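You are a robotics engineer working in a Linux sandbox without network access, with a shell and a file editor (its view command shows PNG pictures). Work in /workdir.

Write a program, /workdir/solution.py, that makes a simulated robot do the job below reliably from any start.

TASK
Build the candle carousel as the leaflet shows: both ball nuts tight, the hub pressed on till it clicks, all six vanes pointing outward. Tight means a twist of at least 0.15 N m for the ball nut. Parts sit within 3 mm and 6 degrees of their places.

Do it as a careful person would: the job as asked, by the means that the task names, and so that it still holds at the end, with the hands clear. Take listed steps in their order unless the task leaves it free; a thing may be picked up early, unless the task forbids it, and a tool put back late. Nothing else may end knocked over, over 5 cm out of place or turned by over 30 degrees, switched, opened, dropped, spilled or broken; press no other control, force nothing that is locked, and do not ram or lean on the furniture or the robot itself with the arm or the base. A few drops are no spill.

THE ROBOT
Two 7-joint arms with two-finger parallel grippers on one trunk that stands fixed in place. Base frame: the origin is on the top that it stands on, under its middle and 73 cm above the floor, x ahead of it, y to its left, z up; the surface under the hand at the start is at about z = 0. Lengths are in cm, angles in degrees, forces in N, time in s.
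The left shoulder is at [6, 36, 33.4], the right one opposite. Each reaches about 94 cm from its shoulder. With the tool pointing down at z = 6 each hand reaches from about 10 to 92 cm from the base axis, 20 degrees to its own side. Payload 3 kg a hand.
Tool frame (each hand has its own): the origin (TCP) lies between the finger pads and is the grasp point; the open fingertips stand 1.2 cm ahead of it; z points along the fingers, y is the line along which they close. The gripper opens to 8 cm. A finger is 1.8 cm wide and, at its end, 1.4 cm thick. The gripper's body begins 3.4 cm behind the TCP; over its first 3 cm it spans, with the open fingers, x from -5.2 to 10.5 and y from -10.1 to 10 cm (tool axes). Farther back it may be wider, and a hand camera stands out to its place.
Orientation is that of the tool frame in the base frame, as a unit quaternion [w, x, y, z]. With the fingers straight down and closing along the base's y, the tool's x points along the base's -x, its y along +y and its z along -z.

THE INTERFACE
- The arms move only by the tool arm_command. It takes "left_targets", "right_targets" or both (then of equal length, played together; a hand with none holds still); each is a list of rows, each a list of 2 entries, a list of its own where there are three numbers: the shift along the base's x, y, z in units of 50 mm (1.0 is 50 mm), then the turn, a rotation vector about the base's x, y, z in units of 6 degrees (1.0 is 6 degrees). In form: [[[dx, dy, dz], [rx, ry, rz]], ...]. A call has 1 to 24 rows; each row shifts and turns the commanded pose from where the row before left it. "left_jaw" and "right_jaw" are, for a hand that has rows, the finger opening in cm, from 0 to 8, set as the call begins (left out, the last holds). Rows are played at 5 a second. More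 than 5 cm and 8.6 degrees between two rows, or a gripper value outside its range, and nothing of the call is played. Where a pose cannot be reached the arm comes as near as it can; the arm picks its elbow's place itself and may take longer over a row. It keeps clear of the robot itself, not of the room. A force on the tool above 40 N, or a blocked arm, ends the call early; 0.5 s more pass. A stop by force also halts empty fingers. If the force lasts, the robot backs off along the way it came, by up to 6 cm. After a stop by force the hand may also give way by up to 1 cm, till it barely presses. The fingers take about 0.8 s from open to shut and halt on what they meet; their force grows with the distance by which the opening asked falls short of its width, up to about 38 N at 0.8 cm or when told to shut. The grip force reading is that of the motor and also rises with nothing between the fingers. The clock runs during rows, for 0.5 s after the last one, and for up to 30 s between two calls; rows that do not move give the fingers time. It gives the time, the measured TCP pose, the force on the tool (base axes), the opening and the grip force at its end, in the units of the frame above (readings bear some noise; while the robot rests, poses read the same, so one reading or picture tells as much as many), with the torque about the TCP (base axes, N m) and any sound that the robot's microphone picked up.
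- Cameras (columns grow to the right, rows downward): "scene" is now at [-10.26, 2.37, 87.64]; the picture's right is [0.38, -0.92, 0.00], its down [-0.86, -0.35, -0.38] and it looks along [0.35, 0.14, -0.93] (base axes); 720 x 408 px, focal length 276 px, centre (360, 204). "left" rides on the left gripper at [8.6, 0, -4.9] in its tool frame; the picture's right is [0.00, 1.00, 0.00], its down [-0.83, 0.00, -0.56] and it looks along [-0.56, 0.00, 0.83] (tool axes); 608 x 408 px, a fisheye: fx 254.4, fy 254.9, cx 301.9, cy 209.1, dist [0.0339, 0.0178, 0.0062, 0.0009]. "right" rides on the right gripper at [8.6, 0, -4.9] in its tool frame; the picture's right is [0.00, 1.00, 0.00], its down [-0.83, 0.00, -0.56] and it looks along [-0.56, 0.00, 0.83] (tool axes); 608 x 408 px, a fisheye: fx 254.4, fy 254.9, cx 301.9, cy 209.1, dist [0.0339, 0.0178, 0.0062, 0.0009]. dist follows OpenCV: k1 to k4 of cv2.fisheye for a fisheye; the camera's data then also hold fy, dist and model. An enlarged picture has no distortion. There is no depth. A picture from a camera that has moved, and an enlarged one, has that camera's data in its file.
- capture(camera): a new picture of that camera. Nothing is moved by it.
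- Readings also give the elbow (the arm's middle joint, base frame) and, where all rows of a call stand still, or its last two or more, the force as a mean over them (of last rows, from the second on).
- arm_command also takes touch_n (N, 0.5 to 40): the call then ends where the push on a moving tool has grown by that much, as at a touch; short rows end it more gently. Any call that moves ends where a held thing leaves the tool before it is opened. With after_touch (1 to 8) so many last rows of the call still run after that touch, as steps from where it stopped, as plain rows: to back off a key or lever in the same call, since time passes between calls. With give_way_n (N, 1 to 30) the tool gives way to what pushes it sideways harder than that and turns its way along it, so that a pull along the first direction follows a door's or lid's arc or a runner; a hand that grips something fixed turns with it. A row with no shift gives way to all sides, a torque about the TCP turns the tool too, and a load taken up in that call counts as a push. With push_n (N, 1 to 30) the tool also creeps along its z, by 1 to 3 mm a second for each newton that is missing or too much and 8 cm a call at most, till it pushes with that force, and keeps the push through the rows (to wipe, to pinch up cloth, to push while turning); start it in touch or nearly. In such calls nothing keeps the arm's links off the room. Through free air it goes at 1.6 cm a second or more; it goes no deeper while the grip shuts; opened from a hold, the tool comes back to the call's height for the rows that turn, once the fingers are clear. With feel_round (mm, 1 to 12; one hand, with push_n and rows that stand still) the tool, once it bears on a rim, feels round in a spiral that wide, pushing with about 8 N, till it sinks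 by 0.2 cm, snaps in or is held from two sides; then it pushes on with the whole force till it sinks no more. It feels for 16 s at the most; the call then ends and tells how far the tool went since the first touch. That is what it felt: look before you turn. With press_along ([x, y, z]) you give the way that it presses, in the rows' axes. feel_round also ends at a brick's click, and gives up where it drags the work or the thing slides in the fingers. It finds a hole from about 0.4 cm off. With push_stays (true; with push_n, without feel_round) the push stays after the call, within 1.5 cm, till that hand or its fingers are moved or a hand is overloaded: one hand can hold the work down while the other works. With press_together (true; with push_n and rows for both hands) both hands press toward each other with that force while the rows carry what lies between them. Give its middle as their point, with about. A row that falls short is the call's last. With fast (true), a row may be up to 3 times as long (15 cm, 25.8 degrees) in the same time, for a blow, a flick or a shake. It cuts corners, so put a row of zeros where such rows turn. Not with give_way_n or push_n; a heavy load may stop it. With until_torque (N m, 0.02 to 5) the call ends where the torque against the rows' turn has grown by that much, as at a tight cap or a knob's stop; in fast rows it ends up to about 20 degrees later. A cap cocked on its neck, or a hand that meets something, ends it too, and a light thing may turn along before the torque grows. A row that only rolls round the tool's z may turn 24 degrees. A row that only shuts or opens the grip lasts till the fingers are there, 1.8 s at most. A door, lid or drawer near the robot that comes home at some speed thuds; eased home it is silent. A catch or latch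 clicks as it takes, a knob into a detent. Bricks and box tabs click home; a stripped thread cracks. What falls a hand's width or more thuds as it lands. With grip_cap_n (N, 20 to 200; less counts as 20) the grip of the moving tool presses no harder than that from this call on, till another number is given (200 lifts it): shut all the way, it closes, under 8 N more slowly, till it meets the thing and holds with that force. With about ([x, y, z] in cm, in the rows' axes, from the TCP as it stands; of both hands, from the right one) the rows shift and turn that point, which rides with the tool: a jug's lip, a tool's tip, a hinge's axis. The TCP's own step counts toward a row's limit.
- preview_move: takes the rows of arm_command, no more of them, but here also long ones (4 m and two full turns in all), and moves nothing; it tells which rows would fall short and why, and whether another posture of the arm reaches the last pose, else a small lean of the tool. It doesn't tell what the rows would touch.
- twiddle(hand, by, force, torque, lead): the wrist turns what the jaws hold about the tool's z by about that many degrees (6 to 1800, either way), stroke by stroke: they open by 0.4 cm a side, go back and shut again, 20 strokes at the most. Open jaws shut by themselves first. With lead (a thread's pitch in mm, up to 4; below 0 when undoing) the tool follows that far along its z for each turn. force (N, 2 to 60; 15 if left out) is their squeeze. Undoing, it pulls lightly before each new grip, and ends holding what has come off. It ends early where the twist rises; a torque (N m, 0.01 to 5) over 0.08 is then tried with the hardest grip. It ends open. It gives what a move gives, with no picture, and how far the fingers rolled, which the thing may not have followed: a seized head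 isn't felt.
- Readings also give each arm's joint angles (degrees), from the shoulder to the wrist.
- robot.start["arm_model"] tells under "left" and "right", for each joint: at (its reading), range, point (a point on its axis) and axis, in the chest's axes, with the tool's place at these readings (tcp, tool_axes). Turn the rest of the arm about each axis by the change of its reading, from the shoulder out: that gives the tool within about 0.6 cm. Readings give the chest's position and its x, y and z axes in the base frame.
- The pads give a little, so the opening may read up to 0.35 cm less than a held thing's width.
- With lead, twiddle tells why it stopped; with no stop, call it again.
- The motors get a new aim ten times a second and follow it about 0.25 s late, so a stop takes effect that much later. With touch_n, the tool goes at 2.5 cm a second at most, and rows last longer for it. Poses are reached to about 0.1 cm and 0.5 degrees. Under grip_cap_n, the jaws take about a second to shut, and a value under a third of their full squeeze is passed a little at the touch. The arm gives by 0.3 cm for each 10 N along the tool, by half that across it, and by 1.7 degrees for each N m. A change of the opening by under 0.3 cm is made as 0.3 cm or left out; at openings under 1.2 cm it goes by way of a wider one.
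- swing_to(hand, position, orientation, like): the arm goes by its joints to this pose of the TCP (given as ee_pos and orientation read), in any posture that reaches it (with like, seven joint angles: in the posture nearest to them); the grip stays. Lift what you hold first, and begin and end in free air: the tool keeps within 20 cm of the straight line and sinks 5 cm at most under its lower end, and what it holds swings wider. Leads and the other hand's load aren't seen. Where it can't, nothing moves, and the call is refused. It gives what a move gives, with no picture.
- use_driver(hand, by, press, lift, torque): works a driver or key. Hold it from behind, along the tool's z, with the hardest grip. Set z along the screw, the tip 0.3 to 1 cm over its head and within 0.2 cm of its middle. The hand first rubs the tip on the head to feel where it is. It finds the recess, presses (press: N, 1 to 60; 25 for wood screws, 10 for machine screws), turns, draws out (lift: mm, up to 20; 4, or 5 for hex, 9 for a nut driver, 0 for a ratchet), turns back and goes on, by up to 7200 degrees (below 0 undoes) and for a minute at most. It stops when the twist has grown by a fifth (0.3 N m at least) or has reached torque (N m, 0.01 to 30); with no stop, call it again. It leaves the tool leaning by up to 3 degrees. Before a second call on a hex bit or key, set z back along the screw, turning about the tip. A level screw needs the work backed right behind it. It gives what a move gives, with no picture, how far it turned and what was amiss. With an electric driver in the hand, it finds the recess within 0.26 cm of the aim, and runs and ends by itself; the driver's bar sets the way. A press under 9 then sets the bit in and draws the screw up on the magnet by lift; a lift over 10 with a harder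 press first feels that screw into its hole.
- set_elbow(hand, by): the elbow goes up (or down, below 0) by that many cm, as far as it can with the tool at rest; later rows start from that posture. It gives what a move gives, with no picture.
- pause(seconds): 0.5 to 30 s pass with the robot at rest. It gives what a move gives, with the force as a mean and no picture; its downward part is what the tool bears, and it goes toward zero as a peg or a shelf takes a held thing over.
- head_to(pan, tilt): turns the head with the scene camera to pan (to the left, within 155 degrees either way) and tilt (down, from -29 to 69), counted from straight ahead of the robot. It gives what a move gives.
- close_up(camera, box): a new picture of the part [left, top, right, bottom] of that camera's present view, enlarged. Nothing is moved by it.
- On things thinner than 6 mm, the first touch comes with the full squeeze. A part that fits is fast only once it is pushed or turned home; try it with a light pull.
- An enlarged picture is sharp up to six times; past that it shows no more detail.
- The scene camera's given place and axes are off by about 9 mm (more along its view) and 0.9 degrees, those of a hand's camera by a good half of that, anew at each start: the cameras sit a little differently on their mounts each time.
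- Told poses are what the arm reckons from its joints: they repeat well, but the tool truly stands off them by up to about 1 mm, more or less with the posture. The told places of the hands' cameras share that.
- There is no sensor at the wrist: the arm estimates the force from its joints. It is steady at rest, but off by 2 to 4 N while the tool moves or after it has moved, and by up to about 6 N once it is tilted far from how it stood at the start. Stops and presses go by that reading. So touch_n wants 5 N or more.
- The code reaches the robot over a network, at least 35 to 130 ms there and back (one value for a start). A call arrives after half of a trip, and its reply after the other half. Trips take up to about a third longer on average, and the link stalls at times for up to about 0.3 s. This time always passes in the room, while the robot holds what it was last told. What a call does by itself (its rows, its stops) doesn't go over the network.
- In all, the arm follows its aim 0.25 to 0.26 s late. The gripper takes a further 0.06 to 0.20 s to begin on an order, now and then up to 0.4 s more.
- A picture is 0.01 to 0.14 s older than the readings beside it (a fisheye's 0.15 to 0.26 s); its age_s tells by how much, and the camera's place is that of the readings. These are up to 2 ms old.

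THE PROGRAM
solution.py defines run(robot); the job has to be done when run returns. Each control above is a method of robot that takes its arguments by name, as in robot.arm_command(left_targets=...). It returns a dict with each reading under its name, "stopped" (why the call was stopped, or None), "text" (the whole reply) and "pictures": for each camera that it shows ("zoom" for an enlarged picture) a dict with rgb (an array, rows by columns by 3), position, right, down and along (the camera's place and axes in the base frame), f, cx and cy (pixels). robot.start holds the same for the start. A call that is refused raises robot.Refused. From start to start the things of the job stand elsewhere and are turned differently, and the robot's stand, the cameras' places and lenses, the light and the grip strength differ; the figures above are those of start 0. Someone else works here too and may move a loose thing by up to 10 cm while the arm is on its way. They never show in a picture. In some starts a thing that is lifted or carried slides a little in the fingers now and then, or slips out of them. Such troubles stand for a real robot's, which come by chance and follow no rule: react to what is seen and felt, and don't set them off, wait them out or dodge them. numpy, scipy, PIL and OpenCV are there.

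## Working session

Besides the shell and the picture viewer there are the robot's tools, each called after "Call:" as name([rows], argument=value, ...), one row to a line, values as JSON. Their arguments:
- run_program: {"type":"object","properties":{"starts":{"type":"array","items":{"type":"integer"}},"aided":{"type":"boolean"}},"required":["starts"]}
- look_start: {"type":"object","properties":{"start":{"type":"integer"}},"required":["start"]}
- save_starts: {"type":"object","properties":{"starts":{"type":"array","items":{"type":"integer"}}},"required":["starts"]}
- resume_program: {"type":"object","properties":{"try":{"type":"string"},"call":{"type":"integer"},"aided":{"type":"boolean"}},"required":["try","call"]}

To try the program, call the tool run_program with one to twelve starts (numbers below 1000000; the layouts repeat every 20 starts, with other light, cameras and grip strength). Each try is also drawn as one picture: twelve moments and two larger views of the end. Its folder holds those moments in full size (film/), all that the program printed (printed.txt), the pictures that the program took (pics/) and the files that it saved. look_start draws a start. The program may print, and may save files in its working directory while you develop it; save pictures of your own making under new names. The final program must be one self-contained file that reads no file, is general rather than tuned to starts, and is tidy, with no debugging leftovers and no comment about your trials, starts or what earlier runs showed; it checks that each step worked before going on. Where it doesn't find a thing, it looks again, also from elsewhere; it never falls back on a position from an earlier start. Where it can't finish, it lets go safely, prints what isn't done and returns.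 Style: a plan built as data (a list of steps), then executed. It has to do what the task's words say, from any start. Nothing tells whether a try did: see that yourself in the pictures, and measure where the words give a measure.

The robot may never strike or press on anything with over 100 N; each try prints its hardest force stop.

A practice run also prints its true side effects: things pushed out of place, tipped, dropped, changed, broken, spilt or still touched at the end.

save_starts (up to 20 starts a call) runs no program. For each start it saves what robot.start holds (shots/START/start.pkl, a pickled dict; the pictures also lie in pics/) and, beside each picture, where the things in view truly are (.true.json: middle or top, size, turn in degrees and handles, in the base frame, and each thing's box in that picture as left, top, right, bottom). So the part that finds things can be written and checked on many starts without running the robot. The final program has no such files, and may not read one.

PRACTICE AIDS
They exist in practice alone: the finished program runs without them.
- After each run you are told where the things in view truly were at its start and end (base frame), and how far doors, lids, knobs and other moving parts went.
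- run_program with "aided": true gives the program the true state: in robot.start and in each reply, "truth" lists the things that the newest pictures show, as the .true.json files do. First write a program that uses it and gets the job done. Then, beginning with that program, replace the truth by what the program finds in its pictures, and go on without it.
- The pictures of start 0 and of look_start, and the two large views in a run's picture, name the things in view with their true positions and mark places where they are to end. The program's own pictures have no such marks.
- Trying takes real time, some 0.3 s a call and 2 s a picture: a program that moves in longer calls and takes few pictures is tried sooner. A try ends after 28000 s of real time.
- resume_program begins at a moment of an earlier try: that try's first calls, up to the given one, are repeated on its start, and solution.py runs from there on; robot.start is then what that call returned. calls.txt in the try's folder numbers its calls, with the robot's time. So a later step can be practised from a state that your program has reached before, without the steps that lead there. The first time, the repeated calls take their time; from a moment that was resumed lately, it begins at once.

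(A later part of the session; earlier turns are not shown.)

```bash
cd /workdir; cat src/65_build.py src/70_plan.py
```

```text
# ---------------------------------------------------------------------------- doing a step

PITCH, FREE_TURNS, TIGHT, BEAM_WIDTH = 0.1, 4.0, 0.22, 2.74


class Job:
    """One part on its way from the table to its seat."""

    def __init__(self, planner, step, way):
        self.planner, self.cell, self.step, self.way = planner, planner.cell, step, way
        self.arm, self.thing, self.carrier = way.arm, way.thing, self.cell.all(step.carrier)[0]
        self.name, self.threaded = step.kind.name, False

    def seat(self, height=0.0):
        """The part's pose at that height over its seat."""
        frame = self.carrier.frame @ self.way.seat
        return shifted(frame, frame[:3, 2] * height)

    def mouth(self, height=0.0):
        return self.seat(self.step.entry + height)

    def on_spindle(self, height=0.0):
        return pose(place(self.cell.all(TURNTABLE)[0].frame, Z * (SPINDLE_TOP + height)), self.seat()[:3, :3])

    def tool_for(self, frame):
        return frame @ inverse(self.arm.grip)

    def held_frame(self):
        return self.arm.tool @ self.arm.grip

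    # seeing

    def check_grip(self, view):
        """Measures how the held part sits in the fingers; it may have slid down or swung between the pads."""
        arm, kind, across = self.arm, self.step.kind, unit(self.arm.tool[:3, 1] * (X + Y))
        pivot = pose(place(arm.tool, Z * 0.4), np.column_stack([np.cross(across, Z), across, Z]))
        spin = kind.repeat > 0
        firm = Freedom(pivot, np.array([0.1, 0.1, 0.02, 0.3, 0.3, spin]), np.array([0.1, 0.1, 0, 0, 0, 0]))
        slid = Freedom(pivot, np.array([0.3, 0.1, 0.5, 0.5, 6, spin]), np.array([0.4, 0, 1.0, 0, 10, 0]))
        sighting = plainest(fit([view], kind.shape, self.held_frame(), freedom) for freedom in (firm, slid))
        if sighting.match < 0.3:
            raise Failed(f"the {self.name} does not sit in the fingers as it should")
        self.thing.frame, arm.grip = sighting.frame, inverse(arm.tool) @ sighting.frame
        view.load = [Thing(kind, sighting.frame)]

    def look_at_held(self, *more):
        view = self.arm.look(np.vstack([place(self.held_frame(), self.step.kind.shape.cloud), *more]))
        self.check_grip(view)
        return view

    def peek(self, point):
        """Moves aside, no farther than needed, so that the camera sees a point past the held part."""
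        arm = self.arm
        tools = [shifted(arm.tool, heading(yaw) * far) for far in (0, 1.5, 2.5, 3.5) for yaw in np.arange(0, 360, 45.0)]
        gaps = self.cell.space(arm).hand_gaps(np.array(tools), arm.gap, arm.load())
        ring, fingers = point + around(0.7, 1) * 0.7 + Z * 0.05, Shape(hand_shape(arm.gap)[0], grain=9, spacing=9)
        shown = []
        for tool, gap in zip(tools, gaps):
            rays = ring + np.linspace(0.01, 1, 60)[:, None, None] * (place(tool, arm.mount[:3, 3]) - ring)
            screens = [(self.step.kind.shape, tool @ arm.grip), (fingers, tool)]
            screens += [(other.kind.shape, other.frame) for other in self.cell.near(self.thing) if other.carrier]
            hidden = np.any([shape.holds(place(inverse(frame), rays)) for shape, frame in screens], (0, 1))
            shown.append(1 - hidden.mean() - 0.08 * norm(tool[:3, 3] - arm.tool[:3, 3]) - (gap < min(gaps[0], 1.2) - 0.1))
        best = tools[int(np.argmax(shown))]
        if best is not tools[0] and arm.can_reach(best):
            arm.move(best, 1.0, rest=2)
        return arm.look()

    # handling

    def pick(self):
        arm, thing, way = self.arm, self.thing, self.way
        self.cell.other(arm).park()
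        arm.set_jaw(way.grasp.opening)
        arm.travel(way.pick.joints, way.pick.above)
        first = arm.look()
        self.cell.locate(thing, [first], 1.0)
        goal = thing.footing() @ way.hold
        if not arm.can_reach(raised(goal, way.rise), goal):
            raise Failed(f"the arm does not get down to the {self.name}")
        arm.move(raised(goal, way.rise))
        if arm.move(raised(goal, 0.2), 0.5, rest=2, touch_n=8):
            raise Failed(f"the hand met something on its way to the {self.name}")
        self.cell.locate(thing, [arm.look(thing.cloud()), first], 0.3)
        arm.move_exactly(thing.footing() @ way.hold, 0.09)
        arm.set_jaw(0)
        if abs(arm.gap - way.grasp.width + 0.1) > 0.35:
            raise Failed(f"the fingers missed the {self.name}")
        arm.held, arm.grip = thing, inverse(arm.tool) @ thing.frame
        arm.grip = shifted(arm.grip, -Y * place(arm.grip, way.grasp.point + 0.25 * Z)[1])
        if arm.move(raised(arm.tool, way.rise), 1.0, rest=1):
            raise Failed(f"the {self.name} did not come up")
        self.look_at_held()

    def askew(self):
        return angle_between(self.arm.grip[:3, 2], self.way.hold[2, :3]) > 9

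    def lay_down(self, spot, station):
        arm = self.arm
        arm.travel(station.joints, station.above)
        arm.move(raised(station.tool, -0.1), 0.3, touch_n=7)
        self.let_go(self.way.grasp.opening)
        self.thing.frame = spot
        self.cell.locate(self.thing, [arm.look()], 1.0)

    def let_go(self, opening):
        self.arm.set_jaw(opening)
        self.arm.held = None
        self.arm.move(raised(self.arm.tool, self.way.rise), 1.5, rest=2)

    def line_up(self, target, mouth):
        """Brings the held part to just over a mouth, measuring both it and the thing that has the mouth.
        A part that is already threaded on the spindle can't be moved aside for the first look."""
        first = self.arm.look() if self.threaded else self.peek(mouth()[:3, 3])
        self.check_grip(first)
        if not self.threaded:
            self.cell.locate_built(target, first)
        self.arm.move(self.tool_for(mouth(1.5)), 1.0)
        self.arm.move(self.tool_for(mouth(0.5)), 0.5, rest=2)
        second = self.look_at_held(mouth()[:3, 3] + CORNERS * (3, 3, 0))
        if not self.threaded:
            self.cell.locate(target, [second, first], 0.3)
        self.arm.move_exactly(self.tool_for(mouth(0.25)))

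    def lower(self, frame, step, force):
        """Lowers the held part toward a pose till it bears; tells how far it is still above it."""
        self.arm.move(self.tool_for(frame), step, touch_n=force)
        self.thing.frame = self.held_frame()
        return self.thing.position[2] - frame[2, 3]

    def enter(self, target, mouth):
        """Starts the held part into a mouth: by sight, and where that fails by feel."""
        for attempt in range(4):
            self.line_up(target, mouth)
            if self.lower(mouth(-0.55), 0.1, 7) < 0.25:
                return
            if attempt:
                self.arm.play([STILL] * 3, push_n=8, feel_round=3, press_along=[0, 0, -1])
                miss = self.held_frame()[:3, 3] - mouth()[:3, 3]
                if miss[2] < -0.5:
                    return self.cell.relocate(target, shifted(target.frame, miss * (X + Y)))
            self.arm.move(raised(self.arm.tool, 2.0), 1.0, rest=1)
        raise Failed(f"the {self.name} did not go in")

    def put(self):
        arm, way = self.arm, self.way
        arm.travel(way.put.joints, way.put.above)
        if self.step.over_spindle:
            self.enter(self.cell.all(TURNTABLE)[0], self.on_spindle)
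            self.threaded = True
            self.lower(self.mouth(1.5), 0.3, 10)
        getattr(self, self.step.finish)()
        self.let_go(way.grasp.width + RELEASE_PLAY)
        self.thing.carrier = self.carrier
        self.cell.locate(self.thing, [arm.look(self.thing.cloud())], 0.3)

    def rest(self):
        self.enter(self.carrier, self.mouth)
        for force in (10, 14, 18):
            if self.thing.position[2] > self.seat(1.5)[2, 3]:
                self.lower(self.seat(0.6), 0.25, force)
            short = self.lower(self.seat(-0.12), 0.1, force)
            if short < 0.35:
                return
        raise Failed(f"the {self.name} stopped {short:.1f} cm short of its seat")

    def brace(self):
        """The other hand forks the beam's far end, so that the carousel can't turn along with a nut."""
        helper, foot = self.cell.other(self.arm), self.cell.all(FOOT)[0]
        station = self.planner.brace(self.step, self.way)
        hold = inverse(foot.frame) @ station.tool
        helper.set_jaw(BRACE_OPENING)
        helper.travel(station.joints, station.above)
        self.cell.locate(foot, [helper.look()], 1.0)
        helper.move(raised(foot.frame @ hold, BRACE_RISE))
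        if helper.move(raised(foot.frame @ hold, 0.2), 0.5, rest=2, touch_n=8):
            raise Failed("the other hand met something on its way to the beam")
        self.cell.locate(foot, [helper.look()], 0.3)
        helper.move_exactly(foot.frame @ hold, 0.09)
        helper.set_jaw(BEAM_WIDTH + 0.6)
        return helper

    def regrip(self, wind_back_to=None):
        arm = self.arm
        arm.set_jaw(self.way.grasp.width + RELEASE_PLAY)
        if wind_back_to is not None:
            if arm.roll(arm.roll_range()[0]) or arm.move(pose(wind_back_to, arm.tool[:3, :3]), rest=1):
                raise Failed("the hand met something")
        arm.set_jaw(0)
        if abs(arm.gap - self.way.grasp.width) > 0.35:
            raise Failed(f"the fingers lost the {self.name}")

    def screw(self):
        """Runs the nut down stroke by stroke, the carousel free to centre itself under the hand. Then, with the
        carousel held fast, turns on till the twist keeps rising at once from each fresh grip."""
        arm, helper = self.arm, self.brace()
        self.enter(self.carrier, self.mouth)
        self.lower(self.seat(), 0.1, 5)
        start, turns, stalls = arm.tool[:3, 3], 0.0, 0
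        lowest = max(self.seat()[2, 3], NUT_LEVEL) + self.way.hold[2, 3]
        while stalls < 3:
            if turns > 9:
                raise Failed(f"the {self.name} does not get tight")
            if turns > FREE_TURNS and helper.gap > BEAM_WIDTH + 0.3:
                helper.set_jaw(0)
                if abs(helper.gap - BEAM_WIDTH) > 0.35:
                    raise Failed("the other hand missed the beam")
            yaw, stroke = yaw_of(arm.tool), arm.roll_range()[1]
            if turns > FREE_TURNS:
                stopped = arm.roll(stroke, 6 if stalls else 12, until_torque=TIGHT)
            else:
                stopped = arm.move(raised(arm.tool, -PITCH)) or arm.roll(stroke)
            gained = (yaw - yaw_of(arm.tool) + 20) % 360 - 20
            turns += gained / 360
            stalls = stalls + 1 if stopped and gained < 40 else max(stalls - 1, 0)
            self.regrip(np.r_[start[:2], max(start[2] - turns * PITCH + 0.05, lowest)] if arm.roll_range()[1] < 70 else None)
        arm.roll(55, 5)
        self.thing.frame = self.seat()
        arm.set_jaw(self.way.grasp.width + RELEASE_PLAY)
        helper.set_jaw(BRACE_OPENING)
        helper.move(raised(helper.tool, BRACE_RISE), 1.5, rest=2)

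    def press(self):
        save_state(self.cell, 'hub')
        self.line_up(self.carrier, self.mouth)
        for force in (6, 12, 18, 24):
            self.lower(self.seat(-0.5), 0.1, force)
            st(self.arm)
            self.look_at_held()


def carry_out(cell, planner, step):
    for attempt in range(4):
        way = planner.choose(step)
        job = Job(planner, step, way)
        try:
            job.pick()
        except Failed as failure:
            print(f"{failure}; looking again")
            if way.arm.held:
                raise
            way.arm.set_jaw(way.grasp.opening)
            planner.shunned.append((way.arm, way.pick.joints))
            cell.things.remove(way.thing)
            cell.recount(way.arm, way.thing.position)
            continue
        if not job.askew():
            return job.put()
        job.lay_down(*planner.spare_place(way))
    raise Failed(f"no {step.kind.name} could be picked up")


# ---------------------------------------------------------------------------- the plan

def seats(places, yaw=0.0):
    return [upright(at, yaw) for at in places]


CUP_DEPTH, PIN_DEPTH = 0.8, 1.45
SPINDLE_LEVEL = FOOT_TOP - PIN_DEPTH + SPINDLE_TOP
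BEAM_LEVEL = FOOT_TOP + PILLAR.top
NUT_LEVEL = BEAM_LEVEL + BEAM.top
HUB_BORE = 1.2
RODS = (-ROD_OFFSET, ROD_OFFSET)

SET_TEALIGHT = Step(
    "set a tealight in its recess", TEALIGHT, FOOT, seats((x, y, FOOT_TOP - CUP_DEPTH) for x, y in CUPS), CUP_DEPTH,
    [Grasp((0, 0, 1.05), 3.8, tilt, cost=abs(tilt) / 20) for tilt in (0, -15, 15, -30, -45)])
SET_TURNTABLE = Step(
    "stand the turntable's pin in the foot", TURNTABLE, FOOT, seats([(0, 0, FOOT_TOP - PIN_DEPTH)], 90), PIN_DEPTH,
    [Grasp((0, 0, 15.1), 0.6, play=2.4)])
SET_TREE = Step(
    "stand a tree in the turntable", TREE, TURNTABLE,
    seats((x, 0, DISC_TOP - TREE_PEG) for x in (-TREE_OFFSET, TREE_OFFSET)), TREE_PEG,
    [Grasp((0, 0, 1.25), 2.5, tilt, cost=cost) for tilt, cost in ((-45, 0), (-35, 0.2), (-55, 0.2))])
SET_PILLAR = Step(
    "slide a pillar over a rod", PILLAR, FOOT, seats((x, 0, FOOT_TOP) for x in RODS), ROD_TOP - FOOT_TOP,
    [Grasp((0, 0, 9.2), 2.58, tilt, cost=abs(tilt) / 15) for tilt in (0, -15, 15, -30)])
SET_BEAM = Step(
    "lay the beam over the spindle and the rods", BEAM, FOOT, seats([(0, 0, BEAM_LEVEL)]), ROD_TOP - BEAM_LEVEL,
    [Grasp((side * x, 0, 0.25), 2.8, tilt, (yaw + 90 - 90 * side,), cost + abs(tilt) / 15)
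     for x, yaw, cost in ((4.2, 0, 0), (3.4, 0, 0.2), (5.0, 0, 0.2), (6.6, 180, 0.5), (8.0, 180, 0.8))
     for side in (1, -1) for tilt in (0, -20)],
    over_spindle=True)
SCREW_NUT = Step(
    "screw a ball nut tight", NUT, FOOT, seats((x, 0, NUT_LEVEL) for x in RODS), ROD_TOP - NUT_LEVEL,
    [Grasp((0, 0, 1.0), 2.4)], "screw",
    braces=[Grasp((side * 8.2, 0, -0.3), 2.8, tilt, (90 + 90 * side,), abs(tilt - 35) / 30)
            for side in (1, -1) for tilt in (25, 35, 45, 55)])
PRESS_HUB = Step(
    "press the hub on the spindle", HUB, TURNTABLE, seats([(0, 0, SPINDLE_TOP - HUB_BORE)]), HUB_BORE,
    [Grasp((0, 0, 0.3), 5.2, tilt, cost=abs(tilt) / 10) for tilt in (0, -15, 15)], "press")
SET_VANE = Step(
    "plug a vane into the hub", VANE, HUB,
    [upright(heading(yaw) * SLOT_OFFSET + Z * (HUB_TOP - VANE_TAB), yaw) for yaw in np.arange(0, 360, 60.0)], VANE_TAB,
    [Grasp((1.6, 0, VANE_TAB + 0.25), 0.8, tilt, (0, 180), abs(tilt) / 20, 1.2) for tilt in (0, -15, 15, -30, -45)])

PLAN = ([SET_TEALIGHT] * 4 + [SET_TURNTABLE] + [SET_TREE] * 2 + [SET_PILLAR] * 2 + [SET_BEAM] + [SCREW_NUT] * 2
        + [PRESS_HUB] + [SET_VANE] * 6)
```

```bash
cd /workdir; cat src/50_cell.py src/60_work.py
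```

```text
# ---------------------------------------------------------------------------- the work place

UNSEEN_HEIGHT = 28.0
KIT = (FOOT, TURNTABLE, TREE, HUB, BEAM, VANE, PILLAR, TEALIGHT, NUT)


class Cell:
    """The robot with what it knows of the table."""

    def __init__(self, robot):
        self.robot, self.reading = robot, robot.start
        self.things, self.stands, self.floor = [], np.zeros((0, 3)), UNSEEN_HEIGHT
        self.bounds = np.array([(-35.0, -62.0, 0.0), (80.0, 62.0, 0.0)])
        self.left, self.right = self.arms = Arm(self, "left"), Arm(self, "right")

    def call(self, name, **arguments):
        self.reading = getattr(self.robot, name)(**arguments)
        return self.reading

    def other(self, arm):
        return self.left if arm is self.right else self.right

    def all(self, kind):
        return [thing for thing in self.things if thing.kind is kind]

    def loose(self, kind):
        return [thing for thing in self.all(kind) if thing.carrier is None]

    def with_riders(self, thing):
        return [thing] + [part for rider in self.things if rider.carrier is thing for part in self.with_riders(rider)]

    def relocate(self, thing, frame):
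        """Notes a thing's new pose; what it carries goes along."""
        for rider in self.things:
            if rider.carrier is thing:
                self.relocate(rider, frame @ inverse(thing.frame) @ rider.frame)
        thing.frame = frame

    def space(self, arm, without=(), parked=False, extra=()):
        """What an arm has to keep clear of; the other arm may be taken as parked out of its way."""
        other = self.other(arm)
        points = [t.cloud() for t in self.things if t not in without and t is not arm.held]
        points += [self.stands, column((0, 0), 6.5, 14), column(other.chain.shoulder[:2], 10, 40), *extra]
        centres = spaced((-4, 0, 10), (-10, 0, 95), 6)
        radii = np.full(len(centres), 6.0)
        if not parked:
            points.append(place(other.tool, HAND_CLOUD))
            limbs = limb_balls(other.chain, other.joints)
            centres, radii = np.vstack([centres, limbs[0][0]]), np.r_[radii, limbs[1] + 1.5]
        return Space(np.vstack(points), self.floor, self.bounds, (centres, radii),
                     column(arm.chain.shoulder[:2], 9.0, 40).astype(np.float32))

    # measuring

    def near(self, *group):
        """The things that may hide some of a group. What the hands hold is noted in each view."""
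        return [other for other in self.things if other not in (*group, self.left.held, self.right.held)
                and other.kind is not LEAFLET and norm(other.position[:2] - group[0].position[:2]) < 22]

    def locate(self, thing, views, search):
        """Measures a thing that is about where it was last seen."""
        stance = thing.kind.stances[0]
        freedom = resting(thing.frame, search, 3 * search * (thing.kind.repeat > 0), max(stance.lift, 0.15), stance.lean)
        if thing.carrier and thing.kind in (TURNTABLE, HUB):
            freedom = Freedom(thing.frame, np.array([0.15, 0.15, 0.1, 0.5, 0.5, 2]), np.array([0.2, 0.2, 0, 0, 0, 0]))
        starts = [thing.rolled_to(roll) for roll in stance.rolls if thing.carrier is None and search > 0.5]
        self.accept(thing, plainest(fit(views, thing.kind.shape, start, freedom, self.near(thing))
                                    for start in starts or [thing.frame]))

    def accept(self, thing, sighting):
        if sighting.match < 0.3:
            raise Failed(f"the {thing.kind.name} is not where it was")
        self.relocate(thing, sighting.frame)

    def locate_built(self, thing, view):
        """Measures the foot, then what rides on it. The turntable spins with all that it carries,
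        and until the beam is on it rocks on its pin."""
        self.locate(self.all(FOOT)[0], [view], 1.0)
        if thing.kind is not FOOT:
            rotor = self.with_riders(self.all(TURNTABLE)[0])
            rock = 4 * bool(self.loose(BEAM))
            freedom = Freedom(rotor[0].frame, np.array([0.15, 0.15, 0.1, 0.3 + rock, 0.3 + rock, 25]),
                              np.array([0.3 * (not rock), 0.3 * (not rock), 0, rock, rock, 25]))
            self.accept(rotor[0], fit([view], Assembly(rotor), rotor[0].frame, freedom, self.near(*rotor)))
            self.locate(thing, [view], 0.3)

    # looking about

    def survey_of(self, views):
        screens = [(pose(arm.chain.shoulder * (X + Y) + Z * 20), np.array([9.0, 9, 20])) for arm in self.arms]
        screens += [(pose(Z * 10), np.array([5.0, 5, 10]))]
        screens += [(thing.frame @ LEAFLET_FACE[0], LEAFLET_FACE[1]) for thing in self.all(LEAFLET)]
        return Survey(views, screens)

    def overview(self, arm, x, y, yaw=0.0):
        """A wide picture from high over a place."""
        self.other(arm).park()
        arm.go(*[arm.aimed(np.array([x + ahead, y, 0]), yaw, tilt, distance)
                 for ahead in (0, 6, 12) for distance in (44, 50) for tilt in (-25, -10)])
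        return arm.look()

    def calibrate(self, arm, foot):
        """Looks at the foot from several sides to learn how the hand's camera sits. Gives the wide views."""
        close, wide = [], []
        rim = np.vstack([around(11.5, 3) * 11.5, around(9, 3) * 9 + Z * 15])
        for yaw, tilt in ((-90, 5), (-80, -28), (0, -15), (70, -25), (35, 5), (-40, 0)):
            if len(close) < 4:
                try:
                    arm.go(*[arm.aimed(foot.position + Z * 2, yaw * arm.outward, tilt, d) for d in range(36, 54, 4)])
                except Failed:
                    continue
                close.append(arm.look(place(foot.frame, rim)))
                if yaw:
                    wide.append(arm.look())
        arm.mounting, foot.frame = mounting_error(close, foot.frame)
        return wide

    def take_stock(self):
        """Finds the foot, checks both hand cameras on it, then finds the leaflet and all the parts."""
        for arm in self.arms:
            arm.move(shifted(arm.tool, Z * max(0.0, 36 - arm.tool[2, 3])))
        views = []
        for arm, sides in ((self.right, (-20, 0, 20)), (self.left, (36,))):
            own = []
            for y in sides:
                own.append(self.overview(arm, 36, y))
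                self.things = self.things or self.survey_of(own[-1:]).find(FOOT, 1, [])
                if self.things:
                    break
            else:
                raise Failed("the foot was not found")
            own += self.calibrate(arm, self.things[0])
            for view in own:
                view.camera = view.told @ arm.mounting
            views += own
        self.things += self.survey_of(views).find(LEAFLET, 1, self.things)
        survey = self.survey_of(views)
        for kind in KIT[1:]:
            self.things += survey.find(kind, kind.count, self.things)
        self.stands = survey.stands([t for t in self.things if t.kind.colour == "brown"])
        self.floor = 0.0
        if self.missing():
            self.recount(self.right, self.things[0].position)

    def missing(self):
        return [kind for kind in KIT if len(self.all(kind)) < kind.count]

    def recount(self, arm, near):
        """Looks over the table again, about a place and then farther off, till every part is accounted for."""
        arm.rise_to(22)
        x, y = max(near[0], 20), near[1]
        spots = [(x, y, 0), (x, y, -60 * arm.outward), (24, -22, 40), (44, -22, 0), (34, 8, 0), (34, 38, -40)]
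        views = []
        for k, (x, y, yaw) in enumerate(spots):
            arm = arm if k < 2 else self.left if y > 0 else self.right
            try:
                views.append(self.overview(arm, x, y, yaw))
            except Failed:
                continue
            if len(views) > 1:
                survey = self.survey_of(views)
                for thing in [t for t in self.things if t.kind in KIT and t not in (self.left.held, self.right.held)]:
                    self.confirm(thing, survey, near)
                for kind in self.missing():
                    self.things += survey.find(kind, kind.count - len(self.all(kind)), self.things)
                if not self.missing():
                    return

    def confirm(self, thing, survey, near):
        """Forgets a loose thing that no longer shows where it was."""
        views = survey.best_views(thing.cloud().mean(0))
        if views and thing.carrier is None and thing.kind is not FOOT and norm(thing.position - near) < 25:
            others = [other for other in self.things if other is not thing]
            sighting = fit(views, thing.kind.shape, thing.frame, resting(thing.frame, 0.4), others)
            if sighting.match < 0.4:
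                self.things.remove(thing)


# ---------------------------------------------------------------------------- choosing how to do a step

@dataclass(eq=False)
class Grasp:
    """Ways to hold a part: the pads close on the upright line through a point of its own frame,
    and the fingertips reach down to that point."""
    point: tuple
    width: float
    tilt: float = 0.0
    yaws: tuple = tuple(range(0, 360, 15))
    cost: float = 0.0
    play: float = 1.4

    @property
    def opening(self):
        return self.width + self.play

    def tool(self, yaw):
        axes = tool_axes(yaw, self.tilt)
        height = abs(axes[2]) @ (0.9, 0, 1.2)
        return pose(self.point + Z * height - 0.3 * axes[:, 2] * (X + Y), axes)


@dataclass(eq=False)
class Step:
    """Puts one part in one of its free seats, which are poses in the carrier's frame. The part goes down
    by `entry` from where it first meets its seat; `finish` names what takes it home from there.
    With `braces`, the other hand holds the carousel meanwhile, by one of these grasps on the beam."""
    text: str
    kind: Kind
    carrier: Kind
    seats: list
    entry: float
    grasps: list
    finish: str = "rest"
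    over_spindle: bool = False
    braces: list = ()

    @property
    def approach(self):
        return SPINDLE_LEVEL - self.seats[0][2, 3] if self.over_spindle else self.entry


@dataclass(eq=False)
class Station:
    """A pose of the hand at work, with the pose above it that it comes from and the posture there."""
    tool: np.ndarray
    above: np.ndarray
    joints: np.ndarray
    cost: float


@dataclass(eq=False)
class Way:
    arm: "Arm"
    thing: Thing
    grasp: Grasp
    yaw: float
    seat: np.ndarray
    pick: Station
    put: Station
    cost: float

    @property
    def hold(self):
        return self.grasp.tool(self.yaw)

    @property
    def rise(self):
        return clearing(self.thing.kind, self.grasp)


LEAST_ROOM = 0.6


def clearing(kind, grasp):
    """How far the hand has to rise to be well clear of the part."""
    return max(3.5, kind.top - grasp.point[2] + 1.5)


def stations(arm, space, tools, rise, opening):
    """For each pose the best way to come straight down to it from that much higher, or None."""
    keys = [tuple(np.round(tool[:3], 2).ravel() + 0.0) for tool in tools]
    tools = np.array(list(dict(zip(keys, tools)).values()))
    gaps = np.full(len(tools), 3.0)
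    for lift in np.linspace(0, rise, int(rise / 2) + 2):
        clear = np.flatnonzero(gaps > LEAST_ROOM)
        if len(clear):
            gaps[clear] = np.minimum(gaps[clear], space.hand_gaps(raised(tools[clear], lift), opening, at_work=True))
    best, clear = {}, np.flatnonzero(gaps > LEAST_ROOM)
    index, low = arm.postures(tools[clear]) if len(clear) else ([], [])
    if len(index):
        index = clear[index]
        above = raised(tools[index], rise)
        high, reached = arm.chain.solve(above, low, 20)
        limbs = np.minimum(*[space.ball_gaps(*limb_balls(arm.chain, joints)) for joints in (low, high)])
        room = np.minimum(arm.chain.room(low), arm.chain.room(high))
        costs = (np.maximum(2 - gaps[index], 0) ** 2 + 3 * np.maximum(1 - room, 0) ** 2 + abs(low[:, 4]) / 120
                 + 0.3 * np.maximum(3 - limbs, 0))
        for k in np.argsort(-costs):
            if reached[k] and limbs[k] > 1 and room[k] > 0.2 and abs(high[k] - low[k]).max() < 25 + 3 * rise:
                best[index[k]] = Station(tools[index[k]], above[k], high[k], costs[k])
    order = {key: k for k, key in enumerate(dict.fromkeys(keys))}
    return [best.get(order[key]) for key in keys]


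def seat_turns(kind):
    """The turns about its own axis that leave a part looking the same."""
    return [upright((0, 0, 0), yaw) for yaw in np.arange(0, 360, kind.repeat or 15)]


class Planner:
    def __init__(self, cell):
        self.cell, self.arm, self.shunned = cell, cell.left, []

    def free_seats(self, step):
        carrier = self.cell.all(step.carrier)[0]
        taken = [thing for thing in self.cell.all(step.kind) if thing.carrier]
        return [seat for seat in step.seats
                if all(norm(thing.position - (carrier.frame @ seat)[:3, 3]) > 0.9 for thing in taken)]

    def ways(self, step, arm, grasp):
        carrier, picks = self.cell.all(step.carrier)[0], []
        seats = [seat @ spin for seat in self.free_seats(step) for spin in seat_turns(step.kind)
                 if not step.braces or (carrier.frame[:3, :3] @ seat[:3, 3])[1] * arm.outward > 0]
        holds = [grasp.tool(yaw) for yaw in grasp.yaws]
        for thing in self.cell.loose(step.kind):
            found = stations(arm, self.cell.space(arm, [thing], parked=True), [thing.footing() @ hold for hold in holds],
                             clearing(step.kind, grasp), grasp.opening)
            picks += [(thing, yaw, hold, pick) for yaw, hold, pick in zip(grasp.yaws, holds, found) if pick]
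        pairs = [(*pick, seat) for pick in picks for seat in seats]
        if not pairs:
            return []
        puts = stations(arm, self.cell.space(arm, parked=True), [carrier.frame @ pair[4] @ pair[2] for pair in pairs],
                        step.approach + 2, grasp.width + RELEASE_PLAY)
        return [Way(arm, thing, grasp, yaw, seat, pick, put,
                    self.first_cost(arm, grasp) + pick.cost + put.cost + abs(pick.joints - put.joints).max() / 300)
                for (thing, yaw, _, pick, seat), put in zip(pairs, puts) if put]

    def first_cost(self, arm, grasp):
        return grasp.cost + 0.4 * (arm is not self.arm)

    def merit(self, way):
        """A way's cost, with a surcharge for each like it that has failed."""
        alike = [arm is way.arm and abs(joints - station.joints).max() < 20
                 for arm, joints in self.shunned for station in (way.pick, way.put)]
        return way.cost + 2 * sum(alike)

    def passable(self, way):
        arm, load = way.arm, boxes_of(way.thing.kind.shape.solids, inverse(way.hold))
        legs = [(self.cell.space(arm, parked=True), arm.joints, way.pick.joints, way.grasp.opening, []),
                (self.cell.space(arm, [way.thing], parked=True), way.pick.joints, way.put.joints, way.grasp.width, load)]
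        for leg in legs:
            try:
                arm.route(*leg)
            except Failed:
                self.shunned.append((arm, leg[2]))
                return False
        return True

    def brace(self, step, way):
        """Where the other hand can hold the beam, clear of the room that the working hand turns in."""
        helper, beam = self.cell.other(way.arm), self.cell.all(BEAM)[0]
        swept = place(pose(way.put.tool[:3, 3] + Z * 3.3), column((0, 0), 11, 14))
        found = stations(helper, self.cell.space(helper, [beam], extra=[swept]),
                         [beam.frame @ grasp.tool(grasp.yaws[0]) for grasp in step.braces], BRACE_RISE, BRACE_OPENING)
        if not any(found):
            raise Failed("the other hand can't get hold of the beam")
        return min(((station.cost + grasp.cost, station) for station, grasp in zip(found, step.braces) if station),
                   key=lambda pair: pair[0])[1]

    def spare_place(self, way):
        """A free spot on the table at which the hand can lay its part down: (the part's pose, the station)."""
        arm, cloud = way.arm, way.thing.kind.shape.cloud
        space = self.cell.space(arm)
        taken = cKDTree(space.points[:, :2])
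        spots = [upright((x, y, 0), yaw) for x in range(16, 48, 3) for y in range(-30, 46, 3) for yaw in range(0, 360, 30)]
        spots = [spot for spot in spots if taken.query(place(spot, cloud[::5])[:, :2])[0].min() > 3.5]
        spots.sort(key=lambda spot: norm((spot @ way.hold - arm.tool)[:3] * (8, 8, 8, 1)).sum())
        found = stations(arm, space, [spot @ way.hold for spot in spots[:150]], way.rise, way.grasp.opening)
        if not any(found):
            raise Failed(f"there is no room to lay the {way.thing.kind.name} down")
        return min(((spot, station) for spot, station in zip(spots, found) if station), key=lambda pair: pair[1].cost)

    def choose(self, step):
        """The roomiest way to take a loose part to a free seat."""
        untried = sorted(itertools.product(self.cell.arms, step.grasps), key=lambda pair: self.first_cost(*pair))
        ways = []
        for _ in range(8):
            while untried and (not ways or min(map(self.merit, ways)) > self.first_cost(*untried[0]) + 0.5):
                ways += self.ways(step, *untried.pop(0))
            if ways:
                way = min(ways, key=self.merit)
                if self.passable(way):
                    self.arm = way.arm
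                    return way
        raise Failed(f"no hand can take a {step.kind.name} to its place")


RELEASE_PLAY, BRACE_OPENING, BRACE_RISE = 0.8, 4.4, 4.5
```

```bash
cd /workdir; ls runs/032*; tail -n 22 runs/032*/calls.txt | cut -c1-420; tail -n 30 runs/032*/log.txt | cut -c1-260; cat dev/hooks.py dev/e9.py
```

```text
calls.txt
film
film.png
fits.pkl
log.txt
pics
printed.txt
shots.pkl
solution.py
516 783.7 s arm_command
517 783.8 s capture
518 785.2 s arm_command
519 786.5 s arm_command
520 786.6 s capture
521 788.5 s arm_command
522 791.6 s arm_command
523 791.7 s close_up
524 793.5 s arm_command
525 794.7 s arm_command
526 795.9 s arm_command
527 798.5 s arm_command
528 799.8 s arm_command
529 800.0 s preview_move
530 801.4 s arm_command
531 801.5 s capture
532 802.8 s arm_command
533 803.6 s arm_command
534 803.7 s close_up
535 805.1 s arm_command
536 806.0 s arm_command
537 806.8 s arm_command
  #533 arm_c r 7  t 803.6 [29.56 -1.71 19.13] F [-0.7  1.7  1.5] g 2.46  
  fit ball nut [8] m 0.56 [29.55 -2.11 17.19] d [-0.01 -0.    0.01] [ 0.  0. -0.] lean 10.12
  fit ball nut [8] m 0.63 [29.55 -2.12 17.26] d [-0.01 -0.01  0.08] [ 1.8 -0.  -0. ] lean 11.85
  fit foot [8, 7] m 0.78 [31.69  5.59  0.04] d [-0.03  0.01 -0.  ] [-0. -0.  0.] lean 0.04
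  #535 arm_c r 5  t 805.1 [29.57 -1.7  19.13] F [-0.7  1.7  1.4] g 2.46  
  #536 arm_c r 4  t 806.0 [29.57 -1.7  19.13] F [-0.8  1.8  1.5] g 2.46  
  #537 arm_c r 4  t 806.8 [29.57 -1.7  19.13] F [-0.7  1.7  1.4] g 2.46  
Traceback (most recent call last):
  File "solution.py", line 1928, in run
    carry_out(cell,p,step); save_state(cell,k+1)
    ~~~~~~~~~^^^^^^^^^^^^^
  File "solution.py", line 1785, in carry_out
    return job.put()
           ~~~~~~~^^
  File "solution.py", line 1689, in put
    getattr(self, self.step.finish)()
    ~~~~~~~~~~~~~~~~~~~~~~~~~~~~~~~^^
  File "solution.py", line 1734, in screw
    self.enter(self.carrier, self.mouth)
    ~~~~~~~~~~^^^^^^^^^^^^^^^^^^^^^^^^^^
  File "solution.py", line 1671, in enter
    self.line_up(target, mouth)
    ~~~~~~~~~~~~^^^^^^^^^^^^^^^
  File "solution.py", line 1660, in line_up
    self.arm.move_exactly(self.tool_for(mouth(0.25)))
    ~~~~~~~~~~~~~~~~~~~~~^^^^^^^^^^^^^^^^^^^^^^^^^^^^
  File "solution.py", line 995, in move_exactly
    raise Failed("the arm fell short")
<run_path>.Failed: the arm fell short


# ======== development hooks
import pickle, time, traceback, base64, zlib
np.set_printoptions(precision=2,suppress=True,linewidth=170)
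LAST=[None]
WATCH=('nut','hub')
LOGF=open('log.txt','w'); NCALL=[0]; NVIEW=[0]; T0=time.time()
def say(*a): print(*[round(float(x),2) if isinstance(x,(float,np.floating)) else x for x in a],file=LOGF,flush=True)
def dump(d):
    with open('shots.pkl','ab') as f: pickle.dump(d,f)
def keep(view,tag,**kw):
    d=dict(view.__dict__); d['cache']={}; d['load']=[]; d['rgb']=cv2.imencode('.png',view.rgb)[1]
    dump(dict(tag=tag,view=d,**kw))
STD=('left_','right_','t:','chest','head pan','left joints','right joints')
def extra(r): return [l[:170] for l in r['text'].split('\n') if l and not l.startswith(STD)]
def st(a,tag=''):
    r=a.cell.reading; h=a.side
    say(tag,'t',r['t'],a.tool[:3,3],'F',a.force,'T',r[h+'_wrist_torque'],'gap',a.gap,r[h+'_grip_force'],extra(r))
class Proxy:
    def __init__(s,r): s.r=r; s.start=r.start; s.Refused=r.Refused
    def __getattr__(s,name):
        f=getattr(s.r,name)
        def g(**k):
            try: r=f(**k)
            except s.Refused as e: say('  REFUSED',name,str(e)[:200],np.round(k.get('like',[])),LAST[0] and LAST[0].get(k.get('hand','left')+'_joint angles')); raise
            NCALL[0]+=1
            if 'left_joint angles' in r: LAST[0]=r
            h=k.get('hand') or ('left' if 'left_targets' in k else 'right' if 'right_targets' in k else None)
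            if name=='close_up' and r.get('truth'):
                L=r['truth']; L=L['things'] if isinstance(L,dict) else L
                say('  truth',len(L),[(x['name'][-6:],x['centre'],x['size'],x['yaw'],x['tilt']) for x in L if any(w in x['name'] for w in WATCH)])
            if name=='preview_move':
                if 'fall short' in r['text']: say('  #%d preview'%NCALL[0],r['text'][:300])
            elif h:
                o={a:b for a,b in k.items() if a not in('hand','left_targets','right_targets','position','orientation','like')}
                say('  #%d'%NCALL[0],name[:5],h[0],len(k.get(h+'_targets',[])),o or '','t',r['t'],np.array(r[h+'_ee_pos']),'F',np.array(r[h+'_wrist_force']).round(1),'g',r[h+'_finger_gap'],(r['stopped'] or '')[8:80],[l for l in extra(r) if 'ound' in l or 'lick' in l or name in('twiddle',)] or '')
            return r
        return g
_look=Arm.look
def look(s,points=None):
    v=_look(s,points); v.id=NVIEW[0]; NVIEW[0]+=1; keep(v,'v',side=s.side,tool=s.tool,gap=s.gap,call=NCALL[0]); return v
Arm.look=look
_fit=fit; QUIET=[True]; FITS=[]
def fit(views,shape,frame,freedom,others=()):
    s=_fit(views,shape,frame,freedom,others)
    if not QUIET[0]:
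        name=[k.name for k in (*KIT,LEAFLET) if k.shape is shape]; name=name[0] if name else '?'
        say('  fit',name,[v.id for v in views],'m',s.match,s.frame[:3,3],'d',s.frame[:3,3]-frame[:3,3],turn_vector(s.frame[:3,:3]@frame[:3,:3].T).round(1),'lean',lean_of(s.frame))
        with open('fits.pkl','ab') as f: pickle.dump(dict(name=name,ids=[v.id for v in views],start=frame,frame=s.frame,match=s.match,freedom=dict(freedom.__dict__),others=[(o.kind.name,o.frame) for o in [*others,*views[0].load]],parts=[([k.name for k in KIT if k.shape is sh][0],fr) for sh,fr in getattr(shape,'parts',[])]),f)
    return s
_find=Survey.find
def find(s,*a,**k):
    q=QUIET[0]; QUIET[0]=True; r=_find(s,*a,**k); QUIET[0]=q
    say('  found',[(t.kind.name,*t.position.round(1).tolist(),round(yaw_of(t.frame)),round(lean_of(t.frame))) for t in r]); return r
Survey.find=find
_choose=Planner.choose
def choose(s,*a,**k):
    t=time.process_time(); w=_choose(s,*a,**k)
    ty=lambda T: round(np.degrees(np.arctan2(-T[0,1],T[1,1])))
    say('WAY',w.thing.kind.name,w.thing.position,w.arm.side,'tilt',w.grasp.tilt,'yaws',ty(w.pick.tool),ty(w.put.tool),'cost',w.cost,w.pick.cost,w.put.cost,w.pick.joints.round(),w.put.joints.round(),'cpu',time.process_time()-t); return w
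Planner.choose=choose
def save_state(cell,tag):
    s={k:v for k,v in cell.robot.start.items() if k!='pictures'}
    s['pictures']={a.side:{**a.lens,'rgb':a.lens['rgb'].shape} for a in cell.arms}
    d=dict(start=s,ncall=NCALL[0],reading={k:v for k,v in cell.reading.items() if k not in('pictures','arm_model')},
        things=[(t.kind.name,t.frame,cell.things.index(t.carrier) if t.carrier else None) for t in cell.things],stands=cell.stands,
        arms=[(a.mounting,cell.things.index(a.held) if a.held else None,a.grip) for a in cell.arms])
    pickle.dump(d,open(f'state_{tag}.pkl','wb')); say('STATE',tag,'call',NCALL[0],'real',round(time.time()-T0))
def restore(robot,d):
    s=d['start']
    for p in s['pictures'].values():
        if isinstance(p['rgb'],tuple): p['rgb']=np.zeros(p['rgb'],np.uint8)
    robot.start=s; cell=Cell(robot); cell.reading=d['reading']; NCALL[0]=d['ncall']
    K={k.name:k for k in (*KIT,LEAFLET)}
    cell.things=[Thing(K[n],f) for n,f,c in d['things']]
    for t,(n,f,c) in zip(cell.things,d['things']): t.carrier=None if c is None else cell.things[c]
    cell.stands=d['stands']; cell.floor=0.0
    for a,(m,h,g) in zip(cell.arms,d['arms']): a.mounting=m; a.held=None if h is None else cell.things[h]; a.grip=g
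    return cell
def begin(robot):
    robot=Proxy(robot)
    if 'STATE' in globals(): cell=restore(robot,pickle.loads(zlib.decompress(base64.b64decode(STATE))))
    else:
        cell=Cell(robot); cell.take_stock(); save_state(cell,0)
    QUIET[0]=False
    return cell

def run(robot):
    cell=begin(robot); p=Planner(cell)
    try:
        for k,step in list(enumerate(PLAN))[FROM:UPTO]:
            carry_out(cell,p,step); save_state(cell,k+1)
    except Exception as e:
        say(traceback.format_exc()); print('FAILED',e)
```

```bash
cd /workdir; head -n 62 runs/032*/log.txt | cut -c1-230; cat src/00_head.py
```

```text
WAY ball nut [ 33.35 -29.68  -0.09] right tilt 0.0 yaws 0 84 cost 2.16 1.26 0.0 [  -6.   20.   27.  147.  150.  -18. -132.] [ 54.  -8.  -1. 152.   0.  36. -31.] cpu 0.92
  #487 swing l 0  t 743.4 [38.98 39.03 54.05] F [-0.8 -0.5 -0.5] g 3.16  
  #489 arm_c r 2 {'right_jaw': 3.8} t 745.8 [30.65 -2.85 18.16] F [-0.5 -0.4  1. ] g 3.75  
  #490 swing r 0  t 748.1 [ 38.   -22.2   10.65] F [-1.1 -0.6  0.1] g 3.75  
  #491 swing r 0  t 750.2 [ 33.92 -30.29  12.11] F [-0.3  1.2 -1.6] g 3.75  
  #492 swing r 0  t 751.8 [ 33.36 -29.62   5.61] F [-0.6  2.4  1.3] g 3.75  
  fit ball nut [0] m 0.87 [ 33.09 -29.71   0.1 ] d [-0.26 -0.03  0.19] [ 0. -0.  0.] lean 0.03
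  #496 arm_c r 1  t 754.0 [ 33.11 -29.72   5.81] F [ 1.1  2.4 -0.8] g 3.75  
  #497 arm_c r 9 {'touch_n': 8} t 756.5 [ 33.1  -29.76   2.55] F [-2.9  2.   0.7] g 3.75  
  fit ball nut [1, 0] m 0.72 [ 33.05 -29.68   0.07] d [-0.04  0.03 -0.03] [0. 0. 0.] lean 0.02
  #499 arm_c r 3  t 757.9 [ 33.06 -29.66   2.24] F [-1.2  1.6  0.9] g 3.75  
  #500 arm_c r 3  t 759.1 [ 33.09 -29.67   2.25] F [-1.   1.8  0.7] g 3.75  
  #501 arm_c r 2 {'right_jaw': 0.0} t 760.5 [ 33.09 -29.67   2.24] F [-1.   1.8  0.7] g 2.46  
  #502 arm_c r 5  t 762.1 [ 33.03 -29.68   5.78] F [-1.4  1.   0.1] g 2.46  
  fit ball nut [2] m 0.58 [ 32.97 -29.7    3.62] d [-0.02 -0.02  0.  ] [-0.   0.2 -0. ] lean 0.21
  fit ball nut [2] m 0.62 [ 33.19 -29.69   3.48] d [ 0.2  -0.01 -0.13] [-0.   2.9  0. ] lean 2.87
  REFUSED swing_to it found no way there; nothing moved [ 11.   8.  22. 149.  96.   3. -93.] [-11.3, 19.8, 33.7, 148.4, 143.9, -18.5, -124.5]
  #504 swing r 0  t 764.6 [ 41.52 -25.98   7.95] F [-1.8  1.2 -0.4] g 2.46  
  #505 swing r 0  t 765.8 [ 46.04 -18.05  12.08] F [-1.7 -1.   1. ] g 2.46  
  #506 swing r 0  t 767.8 [40.29 -3.18 20.23] F [-1.6  0.   0.6] g 2.46  
  #507 swing r 0  t 769.7 [30.84 -2.38 25.29] F [-1.1  2.4 -0.1] g 2.46  
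  #508 swing r 0  t 770.8 [30.85 -2.36 18.77] F [-1.2 -0.2  0.8] g 2.46  
  #510 arm_c l 2 {'left_jaw': 4.4} t 773.8 [38.98 39.01 54.02] F [-0.7 -0.8 -0.3] g 4.35  
  #511 swing l 0  t 776.2 [40.41 17.57 36.11] F [0.5 0.9 0.4] g 4.35  
  #512 swing l 0  t 778.5 [32.59 13.75 18.2 ] F [ 0.   0.6 -0.2] g 4.35  
  fit foot [3] m 0.89 [31.7   5.5  -0.08] d [0.09 0.11 0.01] [-0.   0.  -0.5] lean 0.05
  #515 arm_c l 1  t 780.9 [32.72 13.94 18.28] F [-0.3 -0.4 -1.4] g 4.35  
  #516 arm_c l 11 {'touch_n': 8} t 783.7 [32.7  13.78 13.97] F [0.4 0.9 0.3] g 4.35  
  fit foot [4] m 0.9 [31.7   5.54 -0.09] d [ 0.    0.04 -0.01] [-0.  0. -0.] lean 0.04
  #518 arm_c l 3  t 785.2 [32.77 13.89 13.7 ] F [0.3 0.7 0.5] g 4.35  
  #519 arm_c l 2 {'left_jaw': 3.3400000000000003} t 786.5 [32.77 13.89 13.69] F [0.3 0.8 0.5] g 3.36  
  fit ball nut [5] m 0.56 [30.88 -2.42 16.61] d [ 0.02  0.01 -0.02] [ 0. -0.  0.] lean 0.11
  fit ball nut [5] m 0.91 [30.9  -2.08 16.66] d [0.04 0.35 0.04] [20.5 -2.  -0. ] lean 20.46
  fit foot [5] m 0.79 [31.74  5.64 -0.01] d [0.03 0.1  0.08] [ 0.1 -0.   0. ] lean 0.1
  #521 arm_c r 4  t 788.5 [30.87 -1.64 18.28] F [-1.9  0.9 -1.1] g 2.46  
  #522 arm_c r 5  t 791.6 [30.86 -1.7  17.23] F [-1.1  2.5  1.1] g 2.46  
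  fit ball nut [6] m 0.58 [30.8  -2.17 15.13] d [-0.03 -0.02 -0.  ] [ 0.1 -0.  -0. ] lean 0.44
  fit ball nut [6] m 0.54 [30.82 -2.15 15.21] d [-0.01  0.    0.08] [ 3.7 -0.4 -0. ] lean 4.04
  fit foot [6, 5] m 0.81 [31.7   5.57  0.03] d [-0.03 -0.06  0.05] [-0.  0. -0.] lean 0.06
  #524 arm_c r 3  t 793.5 [30.86 -1.7  17.23] F [-1.2  2.4  1. ] g 2.46  
  #525 arm_c r 3  t 794.7 [30.86 -1.7  17.23] F [-1.3  2.5  1.2] g 2.46  
  #526 arm_c r 3  t 795.9 [30.86 -1.7  17.23] F [-1.3  2.2  1.3] g 2.46  
  #527 arm_c r 10 {'touch_n': 7} t 798.5 [30.86 -1.7  17.23] F [-1.2  2.5  1.2] g 2.46  
  #528 arm_c r 3  t 799.8 [30.87 -1.68 19.22] F [-0.5  2.1 -0.5] g 2.46  
  #530 arm_c r 4  t 801.4 [29.42 -1.75 19.17] F [0.  1.9 0.3] g 2.46  
  fit ball nut [7] m 0.76 [29.4  -2.23 17.07] d [ 0.03  0.01 -0.  ] [ 0.1  0.  -0. ] lean 0.09
  fit ball nut [7] m 0.87 [29.41 -2.12 17.21] d [0.04 0.12 0.14] [11.  -1.3 -0. ] lean 11.06
  fit foot [7] m 0.73 [31.72  5.58  0.04] d [0.01 0.   0.01] [0.  0.1 0.1] lean 0.09
  #532 arm_c r 2  t 802.8 [29.57 -1.71 19.15] F [-0.5  1.9  1.2] g 2.46  
  #533 arm_c r 7  t 803.6 [29.56 -1.71 19.13] F [-0.7  1.7  1.5] g 2.46  
  fit ball nut [8] m 0.56 [29.55 -2.11 17.19] d [-0.01 -0.    0.01] [ 0.  0. -0.] lean 10.12
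  fit ball nut [8] m 0.63 [29.55 -2.12 17.26] d [-0.01 -0.01  0.08] [ 1.8 -0.  -0. ] lean 11.85
  fit foot [8, 7] m 0.78 [31.69  5.59  0.04] d [-0.03  0.01 -0.  ] [-0. -0.  0.] lean 0.04
  #535 arm_c r 5  t 805.1 [29.57 -1.7  19.13] F [-0.7  1.7  1.4] g 2.46  
  #536 arm_c r 4  t 806.0 [29.57 -1.7  19.13] F [-0.8  1.8  1.5] g 2.46  
  #537 arm_c r 4  t 806.8 [29.57 -1.7  19.13] F [-0.7  1.7  1.4] g 2.46  
Traceback (most recent call last):
  File "solution.py", line 1928, in run
    carry_out(cell,p,step); save_state(cell,k+1)
    ~~~~~~~~~^^^^^^^^^^^^^
  File "solution.py", line 1785, in carry_out
    return job.put()
"""Builds the candle carousel of the leaflet with two arms and their hand cameras.

Lengths are in cm, angles in degrees, forces in N. Poses are 4 x 4 matrices in the base frame.
The kit is described once as solids; these give the edges that are fitted to the pictures and
the points that the hands keep clear of. PLAN, at the end, lists the leaflet's steps.
"""
import itertools
from dataclasses import dataclass, field

import cv2
import numpy as np
from scipy.sparse.csgraph import dijkstra
from scipy.spatial import cKDTree
from scipy.spatial.transform import Rotation


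class Failed(Exception):
    """A step, or one attempt at it, did not work."""


# ---------------------------------------------------------------------------- geometry

X, Y, Z = np.eye(3)


def unit(v):
    return v / (np.linalg.norm(v, axis=-1, keepdims=True) + 1e-12)


def norm(v):
    return np.linalg.norm(v, axis=-1)


def turn(vector):
    return Rotation.from_rotvec(np.asarray(vector, float), degrees=True).as_matrix()


def turn_vector(matrix):
    return Rotation.from_matrix(matrix).as_rotvec(degrees=True)


def pose(position=(0, 0, 0), axes=None):
    result = np.eye(4)
    result[:3, 3] = position
    if axes is not None:
        result[:3, :3] = axes
    return result


def upright(position, yaw=0.0):
    return pose(position, turn(Z * yaw))


def shifted(frame, shift):
    return pose(frame[:3, 3] + shift, frame[:3, :3])


def raised(frames, height):
    return frames + pose(Z * height) - np.eye(4)


def inverse(frame):
    return pose(-frame[:3, :3].T @ frame[:3, 3], frame[:3, :3].T)


def place(frame, points):
    """Points given in a frame, in the axes that the frame is given in."""
    return np.asarray(points, float) @ frame[:3, :3].T + frame[:3, 3]


def yaw_of(frame):
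    return np.degrees(np.arctan2(frame[1, 0], frame[0, 0]))


def angle_between(a, b):
    return np.degrees(np.arccos(np.clip(np.sum(unit(a) * unit(b), -1), -1, 1)))


def lean_of(frame):
    return angle_between(frame[:3, 2], Z)


def wrap(angle, period=360.0):
    return (angle + period / 2) % period - period / 2


def heading(yaw):
    return np.stack([np.cos(np.radians(yaw)), np.sin(np.radians(yaw)), np.zeros_like(yaw, float)], -1)


def tool_axes(yaw, tilt=0.0):
    """Fingers down, the camera looking toward yaw; a positive tilt swings the fingers that way too."""
    return turn(Z * yaw) @ turn(-Y * tilt) @ np.diag([-1.0, 1.0, -1.0])


def between(a, b, share):
    swing = turn(turn_vector(b[:3, :3] @ a[:3, :3].T) * share)
    return pose(a[:3, 3] + (b[:3, 3] - a[:3, 3]) * share, swing @ a[:3, :3])
```

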